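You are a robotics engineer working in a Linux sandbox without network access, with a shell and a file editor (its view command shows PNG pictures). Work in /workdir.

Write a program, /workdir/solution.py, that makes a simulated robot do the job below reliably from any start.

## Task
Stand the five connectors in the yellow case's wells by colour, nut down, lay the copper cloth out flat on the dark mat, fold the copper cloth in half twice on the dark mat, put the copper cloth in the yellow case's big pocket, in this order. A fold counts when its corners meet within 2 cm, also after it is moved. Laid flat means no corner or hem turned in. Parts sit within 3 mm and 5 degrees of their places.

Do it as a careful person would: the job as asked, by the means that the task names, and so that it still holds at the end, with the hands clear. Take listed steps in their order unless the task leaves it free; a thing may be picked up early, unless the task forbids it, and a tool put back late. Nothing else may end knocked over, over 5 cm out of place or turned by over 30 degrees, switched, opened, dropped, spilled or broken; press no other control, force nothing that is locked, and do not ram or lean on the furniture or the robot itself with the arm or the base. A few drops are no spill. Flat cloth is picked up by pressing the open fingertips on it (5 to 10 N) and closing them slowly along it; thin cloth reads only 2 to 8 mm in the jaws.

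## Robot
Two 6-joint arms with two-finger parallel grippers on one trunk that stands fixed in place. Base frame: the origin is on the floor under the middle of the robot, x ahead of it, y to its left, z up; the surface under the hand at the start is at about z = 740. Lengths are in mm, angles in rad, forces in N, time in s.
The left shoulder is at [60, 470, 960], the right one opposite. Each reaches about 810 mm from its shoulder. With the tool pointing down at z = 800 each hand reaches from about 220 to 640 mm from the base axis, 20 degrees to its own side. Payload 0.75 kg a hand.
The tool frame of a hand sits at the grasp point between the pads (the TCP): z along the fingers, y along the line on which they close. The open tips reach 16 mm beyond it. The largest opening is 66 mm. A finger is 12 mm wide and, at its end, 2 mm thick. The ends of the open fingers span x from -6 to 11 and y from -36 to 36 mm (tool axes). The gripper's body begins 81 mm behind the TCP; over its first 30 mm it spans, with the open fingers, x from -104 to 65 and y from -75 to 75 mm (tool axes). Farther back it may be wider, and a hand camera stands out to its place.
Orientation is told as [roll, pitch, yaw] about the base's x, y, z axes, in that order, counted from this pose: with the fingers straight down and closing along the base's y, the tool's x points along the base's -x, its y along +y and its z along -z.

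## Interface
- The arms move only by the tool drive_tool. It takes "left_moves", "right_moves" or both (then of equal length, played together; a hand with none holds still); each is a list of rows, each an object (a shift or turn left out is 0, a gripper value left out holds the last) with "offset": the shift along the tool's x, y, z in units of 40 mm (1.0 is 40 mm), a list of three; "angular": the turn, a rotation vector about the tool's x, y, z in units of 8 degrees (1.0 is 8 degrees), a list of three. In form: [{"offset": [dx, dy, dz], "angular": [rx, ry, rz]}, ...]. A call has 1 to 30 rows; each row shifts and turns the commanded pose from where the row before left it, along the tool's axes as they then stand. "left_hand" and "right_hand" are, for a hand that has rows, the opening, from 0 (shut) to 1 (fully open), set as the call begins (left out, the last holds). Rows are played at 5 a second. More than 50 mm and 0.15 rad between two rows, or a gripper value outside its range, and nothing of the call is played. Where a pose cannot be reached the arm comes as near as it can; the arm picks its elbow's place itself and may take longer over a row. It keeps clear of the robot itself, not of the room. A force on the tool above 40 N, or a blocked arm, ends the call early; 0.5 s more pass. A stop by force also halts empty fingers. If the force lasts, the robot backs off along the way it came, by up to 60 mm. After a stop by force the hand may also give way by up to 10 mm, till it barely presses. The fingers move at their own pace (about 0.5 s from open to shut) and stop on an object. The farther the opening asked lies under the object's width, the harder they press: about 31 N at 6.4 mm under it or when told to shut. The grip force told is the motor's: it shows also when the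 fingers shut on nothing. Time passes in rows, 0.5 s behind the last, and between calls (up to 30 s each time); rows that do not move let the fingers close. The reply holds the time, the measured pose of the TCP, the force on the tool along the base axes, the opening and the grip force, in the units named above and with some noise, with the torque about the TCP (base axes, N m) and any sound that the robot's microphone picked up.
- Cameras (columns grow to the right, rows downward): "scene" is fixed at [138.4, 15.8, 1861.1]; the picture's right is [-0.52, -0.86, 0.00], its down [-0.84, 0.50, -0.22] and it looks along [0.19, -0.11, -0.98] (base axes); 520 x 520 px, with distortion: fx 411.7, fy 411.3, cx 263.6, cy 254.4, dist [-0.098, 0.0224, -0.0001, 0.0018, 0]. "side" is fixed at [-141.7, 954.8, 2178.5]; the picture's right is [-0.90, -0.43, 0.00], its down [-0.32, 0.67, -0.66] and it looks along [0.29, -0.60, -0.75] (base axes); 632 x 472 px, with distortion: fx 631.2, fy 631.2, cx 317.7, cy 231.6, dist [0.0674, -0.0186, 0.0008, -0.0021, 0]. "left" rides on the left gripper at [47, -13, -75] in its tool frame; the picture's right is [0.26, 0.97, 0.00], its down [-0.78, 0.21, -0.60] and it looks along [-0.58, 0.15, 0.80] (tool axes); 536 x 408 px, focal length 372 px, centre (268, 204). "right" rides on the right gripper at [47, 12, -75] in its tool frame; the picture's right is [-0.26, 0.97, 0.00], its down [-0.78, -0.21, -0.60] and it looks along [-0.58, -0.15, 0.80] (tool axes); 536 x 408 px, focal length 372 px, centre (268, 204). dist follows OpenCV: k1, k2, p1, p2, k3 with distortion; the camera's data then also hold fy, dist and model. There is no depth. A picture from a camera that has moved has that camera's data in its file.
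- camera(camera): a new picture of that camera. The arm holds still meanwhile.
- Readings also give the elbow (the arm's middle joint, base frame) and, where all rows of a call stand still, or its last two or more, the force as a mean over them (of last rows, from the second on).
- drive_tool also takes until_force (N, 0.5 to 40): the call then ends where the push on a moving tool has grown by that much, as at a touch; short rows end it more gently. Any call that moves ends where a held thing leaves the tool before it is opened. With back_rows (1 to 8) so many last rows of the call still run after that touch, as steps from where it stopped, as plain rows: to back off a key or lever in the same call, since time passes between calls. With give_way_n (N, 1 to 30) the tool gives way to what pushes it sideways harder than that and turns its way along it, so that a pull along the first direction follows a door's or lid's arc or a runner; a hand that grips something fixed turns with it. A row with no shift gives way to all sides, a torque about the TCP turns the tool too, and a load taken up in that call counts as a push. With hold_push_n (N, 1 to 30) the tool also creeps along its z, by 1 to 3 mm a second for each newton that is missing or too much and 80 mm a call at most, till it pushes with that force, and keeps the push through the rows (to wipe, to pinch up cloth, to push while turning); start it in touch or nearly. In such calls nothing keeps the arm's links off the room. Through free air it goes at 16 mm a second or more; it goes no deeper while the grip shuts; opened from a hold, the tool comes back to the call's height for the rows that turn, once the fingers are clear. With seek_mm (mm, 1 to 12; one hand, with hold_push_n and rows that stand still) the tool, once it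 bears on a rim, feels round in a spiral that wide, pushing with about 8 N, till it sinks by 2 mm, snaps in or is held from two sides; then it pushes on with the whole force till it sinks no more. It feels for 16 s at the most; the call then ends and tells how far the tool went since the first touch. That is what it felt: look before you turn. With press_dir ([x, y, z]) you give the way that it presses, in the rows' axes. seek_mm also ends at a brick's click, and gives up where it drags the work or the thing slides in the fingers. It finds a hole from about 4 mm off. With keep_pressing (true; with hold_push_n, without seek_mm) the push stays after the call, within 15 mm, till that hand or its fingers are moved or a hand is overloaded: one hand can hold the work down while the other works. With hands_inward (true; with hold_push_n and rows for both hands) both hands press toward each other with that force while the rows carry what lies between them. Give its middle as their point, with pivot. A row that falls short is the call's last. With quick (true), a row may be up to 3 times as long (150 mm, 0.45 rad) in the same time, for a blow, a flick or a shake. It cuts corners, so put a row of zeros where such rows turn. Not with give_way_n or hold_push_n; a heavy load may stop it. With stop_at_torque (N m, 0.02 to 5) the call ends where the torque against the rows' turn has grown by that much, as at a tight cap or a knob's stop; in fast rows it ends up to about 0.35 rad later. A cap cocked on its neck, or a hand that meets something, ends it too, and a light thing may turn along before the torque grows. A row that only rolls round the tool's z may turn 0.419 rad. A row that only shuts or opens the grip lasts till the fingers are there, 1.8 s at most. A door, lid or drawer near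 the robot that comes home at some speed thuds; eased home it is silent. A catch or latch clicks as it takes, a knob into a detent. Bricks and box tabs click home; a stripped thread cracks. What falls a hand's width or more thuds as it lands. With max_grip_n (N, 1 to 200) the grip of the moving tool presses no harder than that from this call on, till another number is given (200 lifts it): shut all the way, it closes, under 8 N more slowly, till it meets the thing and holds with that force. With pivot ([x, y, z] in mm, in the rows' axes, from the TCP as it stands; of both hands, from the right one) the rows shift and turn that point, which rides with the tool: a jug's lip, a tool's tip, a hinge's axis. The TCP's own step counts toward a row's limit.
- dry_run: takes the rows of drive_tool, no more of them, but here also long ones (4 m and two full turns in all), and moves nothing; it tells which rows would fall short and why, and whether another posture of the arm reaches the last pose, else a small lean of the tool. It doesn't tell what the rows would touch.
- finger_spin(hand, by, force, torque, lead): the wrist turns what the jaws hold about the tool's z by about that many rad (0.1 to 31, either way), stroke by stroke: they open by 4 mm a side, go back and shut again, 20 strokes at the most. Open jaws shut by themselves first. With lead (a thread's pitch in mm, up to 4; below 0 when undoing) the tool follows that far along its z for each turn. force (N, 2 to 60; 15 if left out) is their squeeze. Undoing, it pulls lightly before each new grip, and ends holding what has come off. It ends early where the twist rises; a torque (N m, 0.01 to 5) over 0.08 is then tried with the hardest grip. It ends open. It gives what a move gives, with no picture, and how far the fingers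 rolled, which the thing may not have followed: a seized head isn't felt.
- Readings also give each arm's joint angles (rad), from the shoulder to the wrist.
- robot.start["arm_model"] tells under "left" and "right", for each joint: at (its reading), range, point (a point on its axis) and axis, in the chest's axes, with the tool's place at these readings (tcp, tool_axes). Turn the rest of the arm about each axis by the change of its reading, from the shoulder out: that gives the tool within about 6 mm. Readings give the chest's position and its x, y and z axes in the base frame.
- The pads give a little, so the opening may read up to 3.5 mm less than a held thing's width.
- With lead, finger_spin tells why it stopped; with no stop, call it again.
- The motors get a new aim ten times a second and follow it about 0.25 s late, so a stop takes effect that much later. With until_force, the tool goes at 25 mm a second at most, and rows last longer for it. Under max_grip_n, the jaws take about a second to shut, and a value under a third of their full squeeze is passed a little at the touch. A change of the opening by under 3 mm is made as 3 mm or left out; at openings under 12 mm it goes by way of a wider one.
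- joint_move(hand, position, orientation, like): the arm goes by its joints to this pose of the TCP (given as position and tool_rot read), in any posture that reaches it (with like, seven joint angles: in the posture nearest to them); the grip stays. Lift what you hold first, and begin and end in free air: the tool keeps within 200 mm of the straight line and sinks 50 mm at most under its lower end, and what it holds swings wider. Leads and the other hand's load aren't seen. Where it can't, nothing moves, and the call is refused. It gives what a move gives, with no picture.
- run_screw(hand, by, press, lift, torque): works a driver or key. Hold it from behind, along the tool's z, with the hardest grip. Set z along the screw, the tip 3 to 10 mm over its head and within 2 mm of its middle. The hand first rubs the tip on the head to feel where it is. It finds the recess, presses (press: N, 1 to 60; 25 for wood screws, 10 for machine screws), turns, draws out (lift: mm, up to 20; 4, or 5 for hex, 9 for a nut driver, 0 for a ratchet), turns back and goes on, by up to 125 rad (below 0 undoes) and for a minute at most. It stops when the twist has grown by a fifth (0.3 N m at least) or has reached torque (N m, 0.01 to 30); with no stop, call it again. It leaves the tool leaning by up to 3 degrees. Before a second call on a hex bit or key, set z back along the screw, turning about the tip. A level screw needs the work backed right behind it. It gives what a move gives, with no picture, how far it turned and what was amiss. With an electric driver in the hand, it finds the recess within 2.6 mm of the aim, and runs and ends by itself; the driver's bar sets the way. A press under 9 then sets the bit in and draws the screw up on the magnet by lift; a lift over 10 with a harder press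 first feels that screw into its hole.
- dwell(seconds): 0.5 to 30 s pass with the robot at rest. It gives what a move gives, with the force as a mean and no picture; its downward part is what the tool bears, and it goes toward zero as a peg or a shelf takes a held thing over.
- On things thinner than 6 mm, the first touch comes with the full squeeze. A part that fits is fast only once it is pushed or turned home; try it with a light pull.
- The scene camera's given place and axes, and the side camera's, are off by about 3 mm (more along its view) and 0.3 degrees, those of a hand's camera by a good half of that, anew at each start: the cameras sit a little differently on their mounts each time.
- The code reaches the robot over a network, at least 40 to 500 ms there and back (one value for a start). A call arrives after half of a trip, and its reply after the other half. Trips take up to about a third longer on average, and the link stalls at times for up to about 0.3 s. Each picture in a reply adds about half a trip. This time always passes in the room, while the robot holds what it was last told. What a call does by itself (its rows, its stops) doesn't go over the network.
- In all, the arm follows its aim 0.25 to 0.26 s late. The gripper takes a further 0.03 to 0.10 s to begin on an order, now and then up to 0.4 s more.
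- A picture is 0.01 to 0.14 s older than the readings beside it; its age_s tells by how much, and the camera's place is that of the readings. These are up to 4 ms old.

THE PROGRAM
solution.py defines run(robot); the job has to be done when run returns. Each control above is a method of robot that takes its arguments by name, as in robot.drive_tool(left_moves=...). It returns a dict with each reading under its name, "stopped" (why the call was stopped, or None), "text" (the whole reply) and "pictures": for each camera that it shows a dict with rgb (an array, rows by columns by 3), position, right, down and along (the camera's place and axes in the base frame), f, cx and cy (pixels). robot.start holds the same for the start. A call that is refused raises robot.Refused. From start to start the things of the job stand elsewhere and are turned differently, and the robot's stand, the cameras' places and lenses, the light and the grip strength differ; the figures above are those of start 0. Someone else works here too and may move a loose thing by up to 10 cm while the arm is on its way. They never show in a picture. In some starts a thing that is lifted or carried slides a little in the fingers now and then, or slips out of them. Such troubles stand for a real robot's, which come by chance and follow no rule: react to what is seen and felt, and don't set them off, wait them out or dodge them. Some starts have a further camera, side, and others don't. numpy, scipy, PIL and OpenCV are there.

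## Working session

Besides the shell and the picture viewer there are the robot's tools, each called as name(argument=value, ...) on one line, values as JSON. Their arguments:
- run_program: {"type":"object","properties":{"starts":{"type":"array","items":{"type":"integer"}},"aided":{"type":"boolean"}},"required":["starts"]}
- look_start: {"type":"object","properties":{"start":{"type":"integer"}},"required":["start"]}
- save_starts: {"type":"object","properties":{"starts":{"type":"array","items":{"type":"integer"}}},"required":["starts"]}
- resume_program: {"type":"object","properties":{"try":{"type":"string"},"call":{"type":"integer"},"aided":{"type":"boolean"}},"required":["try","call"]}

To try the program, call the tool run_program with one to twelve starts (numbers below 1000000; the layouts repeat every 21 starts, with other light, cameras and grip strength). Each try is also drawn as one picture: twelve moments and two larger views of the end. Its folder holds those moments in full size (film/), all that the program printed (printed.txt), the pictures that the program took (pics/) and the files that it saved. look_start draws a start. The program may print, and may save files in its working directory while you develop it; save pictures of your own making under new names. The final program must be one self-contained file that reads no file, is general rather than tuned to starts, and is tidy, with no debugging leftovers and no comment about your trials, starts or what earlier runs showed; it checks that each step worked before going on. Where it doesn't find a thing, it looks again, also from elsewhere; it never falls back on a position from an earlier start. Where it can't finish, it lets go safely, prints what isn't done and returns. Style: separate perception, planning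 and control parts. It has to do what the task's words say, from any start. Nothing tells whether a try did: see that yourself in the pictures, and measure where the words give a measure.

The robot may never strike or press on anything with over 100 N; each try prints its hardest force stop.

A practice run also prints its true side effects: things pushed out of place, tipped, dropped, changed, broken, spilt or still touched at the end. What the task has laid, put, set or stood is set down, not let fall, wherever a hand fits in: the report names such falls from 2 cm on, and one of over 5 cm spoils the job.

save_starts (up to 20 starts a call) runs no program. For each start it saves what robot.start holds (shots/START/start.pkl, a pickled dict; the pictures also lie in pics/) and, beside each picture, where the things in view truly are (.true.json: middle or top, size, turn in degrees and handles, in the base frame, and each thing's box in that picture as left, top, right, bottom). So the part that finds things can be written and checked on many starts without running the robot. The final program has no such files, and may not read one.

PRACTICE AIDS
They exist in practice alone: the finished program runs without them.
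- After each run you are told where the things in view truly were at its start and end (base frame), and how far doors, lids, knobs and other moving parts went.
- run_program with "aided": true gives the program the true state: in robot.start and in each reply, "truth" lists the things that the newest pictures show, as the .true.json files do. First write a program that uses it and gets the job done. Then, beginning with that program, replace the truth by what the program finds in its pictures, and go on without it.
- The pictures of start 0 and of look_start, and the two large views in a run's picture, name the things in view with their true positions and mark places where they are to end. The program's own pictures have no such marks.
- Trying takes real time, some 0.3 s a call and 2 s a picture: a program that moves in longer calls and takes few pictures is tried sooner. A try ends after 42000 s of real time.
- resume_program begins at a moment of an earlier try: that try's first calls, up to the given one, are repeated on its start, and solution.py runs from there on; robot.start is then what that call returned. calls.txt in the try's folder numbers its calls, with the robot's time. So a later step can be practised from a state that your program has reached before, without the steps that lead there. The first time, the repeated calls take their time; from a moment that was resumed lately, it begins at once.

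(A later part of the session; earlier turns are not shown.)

```bash
cd /workdir; ls; wc -l src/*.py dev/*.py | tail -80; cat src/80_cloth.py
```

```text
dev
mont.py
pics
runs
shots
solution.py
src
start0
sum.py
sum.txt
   188 src/70_seating.py
   416 src/80_cloth.py
    31 dev/base0.py
    10 dev/build.py
    98 dev/c2.py
     8 dev/c3.py
    37 dev/c4.py
    74 dev/c5.py
    42 dev/common.py
     5 dev/e1.py
    15 dev/e10.py
    11 dev/e11.py
    13 dev/e12.py
     9 dev/e13.py
    21 dev/e14.py
    15 dev/e15.py
    11 dev/e16.py
    14 dev/e17.py
    14 dev/e18.py
    10 dev/e19.py
    28 dev/e2.py
    17 dev/e20.py
    27 dev/e3.py
     5 dev/e30.py
    15 dev/e31.py
    19 dev/e32.py
    11 dev/e33.py
    60 dev/e4.py
    49 dev/e5.py
    26 dev/e6.py
     4 dev/e7.py
    13 dev/e8.py
    27 dev/e9.py
    58 dev/harness.py
    33 dev/lib.py
   179 dev/old2_35_cloth.py
   387 dev/old2_80_cloth.py
   294 dev/old_80_cloth.py
     9 dev/t1.py
    20 dev/t10.py
    14 dev/t11.py
    16 dev/t12.py
    12 dev/t13.py
     9 dev/t14.py
    16 dev/t15.py
    11 dev/t16.py
     4 dev/t17.py
     7 dev/t18.py
     5 dev/t19.py
    19 dev/t2.py
    11 dev/t20.py
    13 dev/t21.py
    56 dev/t22.py
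    16 dev/t23.py
    13 dev/t24.py
    17 dev/t25.py
    16 dev/t26.py
    11 dev/t27.py
     4 dev/t28.py
    16 dev/t29.py
    18 dev/t3.py
    12 dev/t30.py
    32 dev/t31.py
    16 dev/t32.py
    17 dev/t33.py
    15 dev/t4.py
    35 dev/t5.py
    11 dev/t6.py
    11 dev/t7.py
    12 dev/t8.py
    21 dev/t9.py
    11 dev/tile.py
    17 dev/u.py
    82 dev/vis0.py
   109 dev/x1.py
    70 dev/x2.py
    27 dev/x3.py
   103 dev/x4.py
    24 dev/x5.py
  4566 total


# Pinches, one after another till one holds: opening, depth inside the tip, push, tilt.
ONE_LAYER = [(38, 12, 5, 1.5 * DEG), (46, 16, 5, 1.5 * DEG), (56, 21, 6, 1 * DEG)]
TWO_LAYERS = [(48, 17, 5, 5 * DEG), (56, 21, 6, 5 * DEG)]
FOUR_LAYERS = [(48, 11, 5, 6 * DEG), (60, 18, 6, 6 * DEG)]
SIDE = {"left": 1, "right": -1}
SLOW_GRIP, FIRM_GRIP = 7.8, 25.0
SLOW_JAW_STEP = 1.65
SAME_FACE, OTHER_FACE = 1, -1


class Hold:
    """How a hand holds a tip: its yaw and lean at the pinch, the way to its outer finger,
    and where on the flat cloth the fingertips are, counted from the tip."""

    SLIP = 3.5

    def __init__(self, p, gap, tip):
        self.yaw, self.lean = p[3], p[4:]
        self.outer = left_of(way(p[3])) * np.sign(left_of(way(p[3])) @ tip.outward)
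        self.skew = wrap(heading(self.outer) - heading(tip.outward))
        offset = moved(frame_of(p), TIP * UP)[:2] - (gap / 2 - self.SLIP) * self.outer - tip.xy
        self.depth, self.aside = -offset @ tip.outward, offset @ left_of(tip.outward)

    def place(self, tip, face):
        """Where the fingertips are when the held tip lies there with that face up."""
        return tip.xy - self.depth * tip.outward + face * self.aside * left_of(tip.outward)

    def turn(self, outward, face):
        """The turn of the hand after which the held tip lies that way with that face up."""
        return wrap(heading(face * turned(outward, face * self.skew)) - heading(self.outer))


class Handling:
    """Takes, carries and lays the cloth."""

    # The fingers let go low and tilted outward: a tip that was bent upright would stay raised.
    LAY_TILT, LAY_HEIGHT = 0.6, 17.0

    def __init__(self, job):
        self.job, self.rig, self.arms = job, job.rig, job.rig.arms
        self.held = {}

    def shape(self):
        self.job.park(*(hand for hand in HANDS if hand not in self.held))
        shape = Shape.seen_in(self.rig.look("scene"))
        if shape is None:
            raise Setback("the cloth is not to be seen")
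        return shape

    def floor(self, hand, xy=None):
        """The height at which this hand meets what lies under the cloth."""
        z = MAT_Z if xy is None else support_z(xy, self.job.mat, self.job.case)
        return z + self.job.touch[HANDS.index(hand)]

    def holds(self, hand):
        return 0.9 < self.rig.gap(hand) < 20

    def tips(self, hand):
        return moved(self.rig.tool(hand), TIP * UP)

    def move(self, stations, **options):
        """Leads the hands through stations (hand: pose)."""
        stopped = self.rig.glide({hand: [station[hand] for station in stations] for hand in stations[0]}, **options)
        if stopped and stopped != OUT_OF_REACH:
            raise Setback(stopped)

    def carry(self, stations, **options):
        self.move(stations, **options)
        if not all(self.holds(hand) for hand in stations[0]):
            raise Setback("the cloth has left the fingers")

    def hover(self, poses):
        """Brings the open hands to these poses from above."""
        over = {hand: self.arms[hand].reaching(p[:2], 870, p[3], p[4:]) for hand, p in poses.items()}
        near = all(norm(self.rig.pose(hand)[:2] - p[:2]) < 75 for hand, p in poses.items())
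        self.move([over] * (not near) + [poses], pace=25 if near else 45, gaps=dict.fromkeys(poses, FULL_GAP), rest=1)

    def pinch_poses(self, spots, depth, tilt, leans):
        poses = {hand: pinch_pose(self.arms[hand], tip.flat(), self.floor(hand, tip.xy), depth, tilt, leans.get(hand, 0.0))
                 for hand, tip in spots.items()}
        if any(p is None for p in poses.values()):
            raise Setback("a corner is out of reach")
        return poses

    def locate(self, spots, poses):
        """Looks at each tip from two places over its pinch."""
        views = {hand: [] for hand in spots}
        for inward in (50, 0):
            self.hover({hand: backed(poses[hand], 50) - np.r_[inward * tip.outward + 14 * way(poses[hand][3]), 0, 0, 0, 0]
                        for hand, tip in spots.items()})
            for hand in spots:
                views[hand].append(self.rig.look(hand))
        found = {hand: tip_in_space(*views[hand], tip, self.floor(hand, tip.xy), 32) for hand, tip in spots.items()}
        if None in found.values():
            raise Setback("a corner is not where it was")
        return found

    def take(self, spots, pinches=ONE_LAYER, blind=(), leans=None):
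        """Pinches a tip with each hand. All but the blind hands take aim by their cameras."""
        spots, waiting, leans = dict(spots), list(spots), leans or {}
        for gap, depth, push, tilt in pinches:
            seeing = {hand: spots[hand] for hand in waiting if hand not in blind}
            if seeing:
                spots.update(self.locate(seeing, self.pinch_poses(seeing, depth, tilt, leans)))
            poses = self.pinch_poses({hand: spots[hand] for hand in waiting}, depth, tilt, leans)
            self.hover({hand: backed(p, 42) for hand, p in poses.items()})
            self.rig.descend(poses, [30, 20], backed)
            for hand in seeing:
                seen = tip_near(self.rig.look(hand), spots[hand], self.floor(hand, spots[hand].xy), 10) or spots[hand]
                poses[hand][:2] += seen.xy - spots[hand].xy
                spots[hand] = seen
            self.touch_down(poses, gap, push)
            self.held.update({hand: Hold(self.rig.pose(hand), gap, spots[hand].flat()) for hand in waiting})
            self.shut(waiting, push)
            waiting = [hand for hand in waiting if not self.holds(hand)]
            if not waiting:
                return spots
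            self.rig.still(waiting, 1, gaps=dict.fromkeys(waiting, 20))
            self.move([self.lift_off(waiting)], pace=15)
            if len(waiting) < len(spots) and blind:
                blind = HANDS
        raise Setback("the fingers get no hold on the cloth")

    def touch_down(self, poses, gap, push):
        """Presses the open fingertips down at these poses."""
        rig = self.rig
        for height in (12, 10, 9):
            rig.descend(poses, [height], gaps=dict.fromkeys(poses, gap))
            if all(norm(rig.pose(hand)[:2] - p[:2]) < 2.5 for hand, p in poses.items()):
                break
        rig.descend(poses, [3, -2])
        for _ in range(3):
            rig.still(poses, 4, hold_push_n=push)
            heights = {hand: rig.pose(hand)[2] - p[2] for hand, p in poses.items()}
            if max(heights.values()) < 6:
                break
        for hand, height in heights.items():
            self.job.touch[HANDS.index(hand)] += 0.3 * np.clip(height, -3, 3)

    def shut(self, hands, push):
        """Closes slowly. The hand moves so that its inner finger stands still and the outer one gathers the tip."""
        count = int(max(self.rig.gap(hand) for hand in hands) / 2 / SLOW_JAW_STEP) + 4
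        rows = {}
        for hand in hands:
            inward = -np.sign(self.rig.tool(hand)[:2, 1] @ self.held[hand].outer)
            runs = 3 + np.minimum(SLOW_JAW_STEP * np.arange(1, count + 1), self.rig.gap(hand) / 2)
            rows[hand] = [np.r_[0, 0, 0, 0, inward * step, 0] for step in np.diff(runs, prepend=0)]
        shut = dict.fromkeys(hands, 0)
        self.rig.drive(rows, gaps=shut, hold_push_n=push, max_grip_n=SLOW_GRIP)
        self.rig.still(hands, 2, gaps=shut, hold_push_n=push, max_grip_n=FIRM_GRIP)

    def station(self, places, height, turns, leans=None):
        """Poses with the fingertips that high over the mat, each hand turned from its yaw at the pinch."""
        poses = {}
        for hand, xy in places.items():
            arm = self.arms[hand]
            yaw = np.clip(self.held[hand].yaw + turns[hand], arm.bearing(xy) - 2.3, arm.bearing(xy) + 2.3)
            poses[hand] = arm.reaching(xy, self.floor(hand) + height, yaw, leans[hand] if leans else (0.0, 0.0))
        return poses

    def over(self, targets, face, height, tilt=0.0, shift=(0.0, 0.0)):
        """Poses that have the held tips over their targets, with that face up."""
        return self.station({hand: self.held[hand].place(tip, face) + shift for hand, tip in targets.items()}, height,
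                            {hand: self.held[hand].turn(tip.outward, face) for hand, tip in targets.items()},
                            {hand: -tilt * tip.outward for hand, tip in targets.items()})

    def lift_off(self, hands, height=30):
        return {hand: raised(self.rig.pose(hand), height) for hand in hands}

    def release(self, poses, gap=22):
        """Comes down to the poses, opens and draws the fingers back, so that nothing is taken along."""
        self.rig.descend(poses, [12, 5, 0])
        self.rig.still(poses, 1, gaps=dict.fromkeys(poses, gap))
        away = {hand: backed(p, 40) for hand, p in poses.items()}
        self.move([away, {hand: raised(p, 30) for hand, p in away.items()}], pace=12)
        for hand in poses:
            del self.held[hand]

    def lay_down(self, targets, face):
        self.release(self.over(targets, face, self.LAY_HEIGHT, self.LAY_TILT))

    def let_go(self):
        """Lowers whatever the hands still hold to the mat, and opens them."""
        holding = [hand for hand in self.held if self.holds(hand)]
        places = {hand: self.tips(hand)[:2] for hand in holding}
        if any(self.tips(hand)[2] > MAT_Z + 40 for hand in holding):
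            middle = np.mean(list(places.values()), 0)
            shift = np.clip((420, self.job.mat[1] / 2) - middle, -400, 400)
            turns = dict.fromkeys(holding, 0.0)
            places = {hand: xy + shift for hand, xy in places.items()}
            height = max(self.tips(hand)[2] for hand in holding) - MAT_Z
            self.rig.glide({hand: [self.station({hand: xy}, z, turns)[hand] for z in (max(height, 130), 30)]
                            for hand, xy in places.items()}, pace=20)
        self.rig.still(HANDS, 2, gaps=dict.fromkeys(HANDS, 40))
        self.held = {}


class Spreading(Handling):
    """Lays the cloth out flat."""

    MOST_STEPS = 8
    MOST_DENT = 10.0
    WIPE = True

    def run(self):
        """Gives the flat cloth's shape."""
        history = []
        for _ in range(self.MOST_STEPS):
            shape = self.shape()
            if is_square(shape) and lies_ready(shape, self.job.mat) and not shape.dents(self.MOST_DENT):
                return shape
            step = self.next_step(shape, history)
            history.append(step)
            try:
                step(shape)
            except Setback:
                self.let_go()
        raise Setback("the cloth does not come to lie flat")

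    def next_step(self, shape, history):
        if is_square(shape) and lies_ready(shape, self.job.mat) and history[-2:] != [self.brush] * 2:
            return self.brush
        return self.lay_again if shape.share > 0.68 else self.open_out

    def open_out(self, shape):
        """From a heap by way of a roll and a triangle, which show the corners one after the other."""
        self.take({"left": best_tip(self.arms["left"], shape)})
        face = min((SAME_FACE, OTHER_FACE), key=lambda face: abs(self.held["left"].yaw + self.held["left"].turn(way(np.pi / 2), face)))
        self.draw_out(shape.middle, face)
        tail = self.shape().farthest((0.0, -1.0))
        self.take({"right": tail})
        corner = self.lay_triangle({"left": face, "right": SAME_FACE})
        shape = self.shape()
        neighbours = [tip for tip in shape.tips() if abs(norm(tip.xy - corner.xy) - CLOTH_SIDE) < 35
                      and tip.xy[0] < corner.xy[0] - 120]
        if not neighbours:
            raise Setback("no second corner shows")
        self.lay_by_edge({**self.take({"left": neighbours[0]}), "right": corner}, SAME_FACE)

    def draw_out(self, start, face):
        """Hangs the cloth from the left hand and draws it out to the left: a corner ends up as its tail."""
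        x = max(340, self.job.mat[0] - 125)
        turn_by = self.held["left"].turn(way(np.pi / 2), face)

        def station(xy, height, share=1.0):
            return self.station({"left": xy}, height, {"left": share * turn_by})

        self.carry([self.lift_off(["left"]), station(start, 250, 0.4), station((x + 20, 180), 475, 0.8),
                    station((x, -75), 470)], pace=30, rest=4)
        self.carry([station((x, y), height) for y, height in ((-55, 390), (95, 250), (300, 60), (385, 30))], pace=24)

    def lay_triangle(self, faces):
        """Lifts the roll by both ends and lays it so that its loose corners point to the robot.

        The right hand keeps its corner. Gives where that lies.
        """
        half = norm(self.tips("left") - self.tips("right")) / 2 - 2
        outwards = {hand: np.array([0.0, SIDE[hand]]) for hand in HANDS}
        ends = {hand: Tip((545, self.job.mat[1] / 2 + 50) + (half + self.held[hand].depth) * outwards[hand], outwards[hand])
                for hand in HANDS}

        def over(shift, height, tilt=0.0):
            return {hand: self.over({hand: ends[hand]}, faces[hand], height, tilt, shift)[hand] for hand in HANDS}

        self.carry([self.lift_off(HANDS), over((-205, 80), 170), over((-250, 0), 290)], pace=24, rest=4)
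        self.carry([over((-235, 0), 215), over((-45, 0), 50, 0.3), over((0, 0), 26, 0.5)], pace=20)
        self.lay_down({"left": ends["left"]}, faces["left"])
        return ends["right"]

    def lay_again(self, shape):
        corners = shape.corners()
        spots = self.take(best_edge(self.arms, zip(corners, corners[1:] + corners[:1]), shape))
        self.lay_by_edge(spots, OTHER_FACE if turns_over(spots, shape) else SAME_FACE)

    def lay_by_edge(self, spots, face):
        """Hangs the cloth from two neighbouring corners and lays it toward the robot, its far hem dragging."""
        middle = cloth_place(self.job.mat)
        targets = {hand: Tip(middle + (-CLOTH_SIDE / 2, SIDE[hand] * CLOTH_SIDE / 2), (-1, SIDE[hand])) for hand in HANDS}

        def over(run, height, tilt=0.0):
            return self.over(targets, face, height, tilt, (run, 0))

        start, first = self.lift_off(HANDS), over(200, 300)
        half_way = {hand: (start[hand] + first[hand]) / 2 for hand in HANDS}
        self.carry([start, half_way, first, over(300, 345)], pace=25, rest=2)
        if self.WIPE:
            self.carry([over(run, height) for run, height in ((240, 270), (150, 215), (40, 215), (10, 345))], pace=28)
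        farthest = min(370, self.job.mat[0] + MAT_HALF - targets["left"].xy[0] - 18)
        self.carry([over(farthest, 340)], pace=25, rest=4)
        self.carry([over(*step) for step in ((farthest - 35, 285), (235, 262), (130, 190), (32, 80, 0.2), (4, 34, 0.45))], pace=20)
        self.lay_down(targets, face)

    def brush(self, shape):
        """One hand holds the cloth down; the other passes outward just above it and turns a flap back."""
        dent = shape.dents(self.MOST_DENT)[0]
        hand, other = HANDS if dent.xy[1] > shape.middle[1] else HANDS[::-1]
        arm = self.arms[hand]
        yaw = arm.bearing(dent.xy) + wrap(heading(dent.outward) - arm.bearing(dent.xy), np.pi)

        def over(run):
            return arm.reaching(dent.xy + run * dent.outward, self.floor(hand) + 5, yaw)

        spot = shape.middle - 45 * unit(dent.xy - shape.middle) + (0, 40 * SIDE[other])
        pin = self.arms[other].reaching(spot, self.floor(other), self.arms[other].bearing(spot))
        runs = np.linspace(-dent.flaw - 25, dent.flaw + 8, 4)
        self.hover({hand: raised(over(runs[0] - 12), 55), other: raised(pin, 55)})
        self.rig.descend({hand: over(runs[0] - 12), other: pin}, [40, 25, 10], gaps=dict.fromkeys(HANDS, 0))
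        self.rig.still([other], 4, hold_push_n=4, keep_pressing=True)
        self.rig.descend({hand: over(runs[0] - 6)}, [3])
        for run in runs:
            self.rig.descend({hand: over(run)}, [0])
        self.move([{hand: raised(over(runs[-1]), 55), other: raised(pin, 55)}], pace=15)


class Folding(Handling):
    """Folds the flat cloth twice and puts it into the pocket."""

    # The way of a fold is a low roof, so that the half that lies still stays: share of the way, and of it as height.
    ROOF = [(0.03, 0.05), (0.25, 0.27), (0.5, 0.42), (0.72, 0.30), (0.88, 0.18)]
    SIGHT = 40.0

    def sight(self, hand, tip, slack):
        """The target as the hand over it sees it; None if it doesn't."""
        return tip_near(self.rig.look(hand), Tip(tip.xy, tip.outward, rise=3), self.floor(hand), slack)

    def fold_once(self, shape):
        """Lays the far half on the near half."""
        near_right, far_right, far_left, near_left = (Tip(shape.farthest(tip.outward).xy, tip.outward)
                                                      for tip in corner_tips(shape.frame()))
        targets = {"left": near_left, "right": near_right}
        self.take({"left": far_left, "right": far_right})
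        starts = {hand: self.tips(hand)[:2] for hand in HANDS}
        ends = {hand: self.held[hand].place(tip, OTHER_FACE) for hand, tip in targets.items()}
        span = norm(sum(ends[hand] - starts[hand] for hand in HANDS)) / 2

        def station(share, rise):
            turns = {hand: min(1.0, 1.3 * share) * self.held[hand].turn(targets[hand].outward, OTHER_FACE) for hand in HANDS}
            leans = {hand: (1 - share) * turned(self.held[hand].lean, turns[hand])
                     - max(0.0, 2 * share - 1) * self.LAY_TILT * targets[hand].outward for hand in HANDS}
            return self.station({hand: starts[hand] + share * (ends[hand] - starts[hand]) for hand in HANDS},
                                rise * span + 4, turns, leans)

        self.carry([station(*step) for step in self.ROOF]
                   + [self.over(targets, OTHER_FACE, self.SIGHT, self.LAY_TILT, (8, 0))], pace=16, rest=1)
        self.targets = targets = {hand: self.sight(hand, tip, 20) or tip for hand, tip in targets.items()}
        self.lay_down(targets, OTHER_FACE)

    def fold_again(self, shape):
        """Lays the right half on the left half, after drawing the strip to where both hands reach its left end.

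        The left hand has the loose corners, the right hand the end of the crease. They lean apart to make room.
        """
        near_right, far_right, far_left, near_left = corner_tips(shape.frame())
        along = unit(far_left.xy - far_right.xy)
        far_left.outward, far_right.outward = (unit(side * along - 0.42 * left_of(along)) for side in (1, -1))
        near_right, near_left = (Tip(shape.farthest(tip.outward).xy, tip.outward) for tip in (near_right, near_left))
        self.take({"left": near_right, "right": far_right}, TWO_LAYERS, blind=["right"], leans={"left": 0.24, "right": -0.18})
        draw = max(0.0, near_left.xy[1] - max(35, self.job.mat[1] + 40))
        targets = {"left": near_left.shifted(-draw * along), "right": far_left.shifted(-draw * along)}
        starts = {hand: self.tips(hand)[:2] for hand in HANDS}

        def station(short, height, share):
            """The hands that far short of their landing."""
            turns = {hand: share * self.held[hand].turn(targets[hand].outward, OTHER_FACE) for hand in HANDS}
            leans = {"left": (1 - share) * self.held["left"].lean - share * self.LAY_TILT * targets["left"].outward,
                     "right": (1 - share) * self.held["right"].lean + share * np.array([0.0, 0.3])}
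            return self.station({hand: self.held[hand].place(targets[hand], OTHER_FACE) - short * along for hand in HANDS},
                                height, turns, leans)

        span = (self.held["left"].place(targets["left"], OTHER_FACE) - starts["left"]) @ along + draw
        self.carry([self.lift_off(HANDS, 20), station(0.88 * span - 0.85 * draw, 70, 0.1), station(0.75 * span, 140, 0.2),
                    station(0.5 * span, 0.44 * span, 0.6), station(0.3 * span, 0.31 * span, 0.9),
                    station(30, self.SIGHT + 8, 1.0)], pace=16, rest=1)
        for slack, short in ((45, 8), (14, None)):
            seen = self.sight("left", targets["left"], slack)
            if seen is None:
                raise Setback("the corner to fold onto does not show")
            targets = {hand: tip.shifted(seen.xy - targets["left"].xy) for hand, tip in targets.items()}
            if short:
                self.rig.settle(station(short, self.SIGHT - 5, 1.0))
        self.targets = targets
        self.rig.settle(station(0, self.LAY_HEIGHT + 16, 1.0))
        self.release({"left": station(0, self.LAY_HEIGHT + 4, 1.0)["left"]})
        self.job.park("left")
        self.smooth_down("right", targets["right"])

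    def smooth_down(self, hand, tip):
        """Lays a tip that the hand can't tilt for: it lets go upright and strokes the tip outward."""
        self.rig.descend(self.over({hand: tip}, OTHER_FACE, 22), [10, 0])
        self.rig.still([hand], 1, gaps={hand: 26})
        away = self.over({hand: tip}, OTHER_FACE, 28, shift=40 * tip.outward)
        self.move([away, {hand: raised(away[hand], 50)}], pace=12)
        del self.held[hand]

    def stow(self, shape):
        """Takes the packet by the middle of its last fold, where no layer can be missed, and tows it into the pocket."""
        near_right, far_right = shape.frame()[:2]
        spine = Tip((near_right + far_right) / 2, left_of(near_right - far_right))
        spine = self.take({"right": spine}, FOUR_LAYERS, blind=["right"])["right"]
        start = self.tips("right")[:2]
        middle, inward = placed(self.job.case, POCKET_MIDDLE), way(self.job.case[2] - np.pi / 2)
        wall = middle - CASE_HALF[1] * inward + 18 * left_of(inward)
        slant = wrap(heading(wall - start) - heading(inward))

        def station(xy, height, swing, tilt=0.0):
            return self.station({"right": xy}, height, {"right": self.held["right"].turn(turned(inward, swing), SAME_FACE)},
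                                {"right": -tilt * inward})

        bend = wall - 25 * inward
        self.carry([self.lift_off(["right"], 15), station(start + 0.4 * (bend - start), 30, 0.45 * slant),
                    station(bend, 65, 0.7 * slant), station(wall + 40 * inward, 65, 0.4 * slant),
                    station(wall + 90 * inward - 6 * left_of(inward), 50, 0.25 * slant),
                    station(wall + 165 * inward - 14 * left_of(inward), 28, 0.1 * slant)], pace=12)
        self.release(station(wall + 172 * inward - 14 * left_of(inward), 16, 0.1 * slant, 0.3), 30)
```

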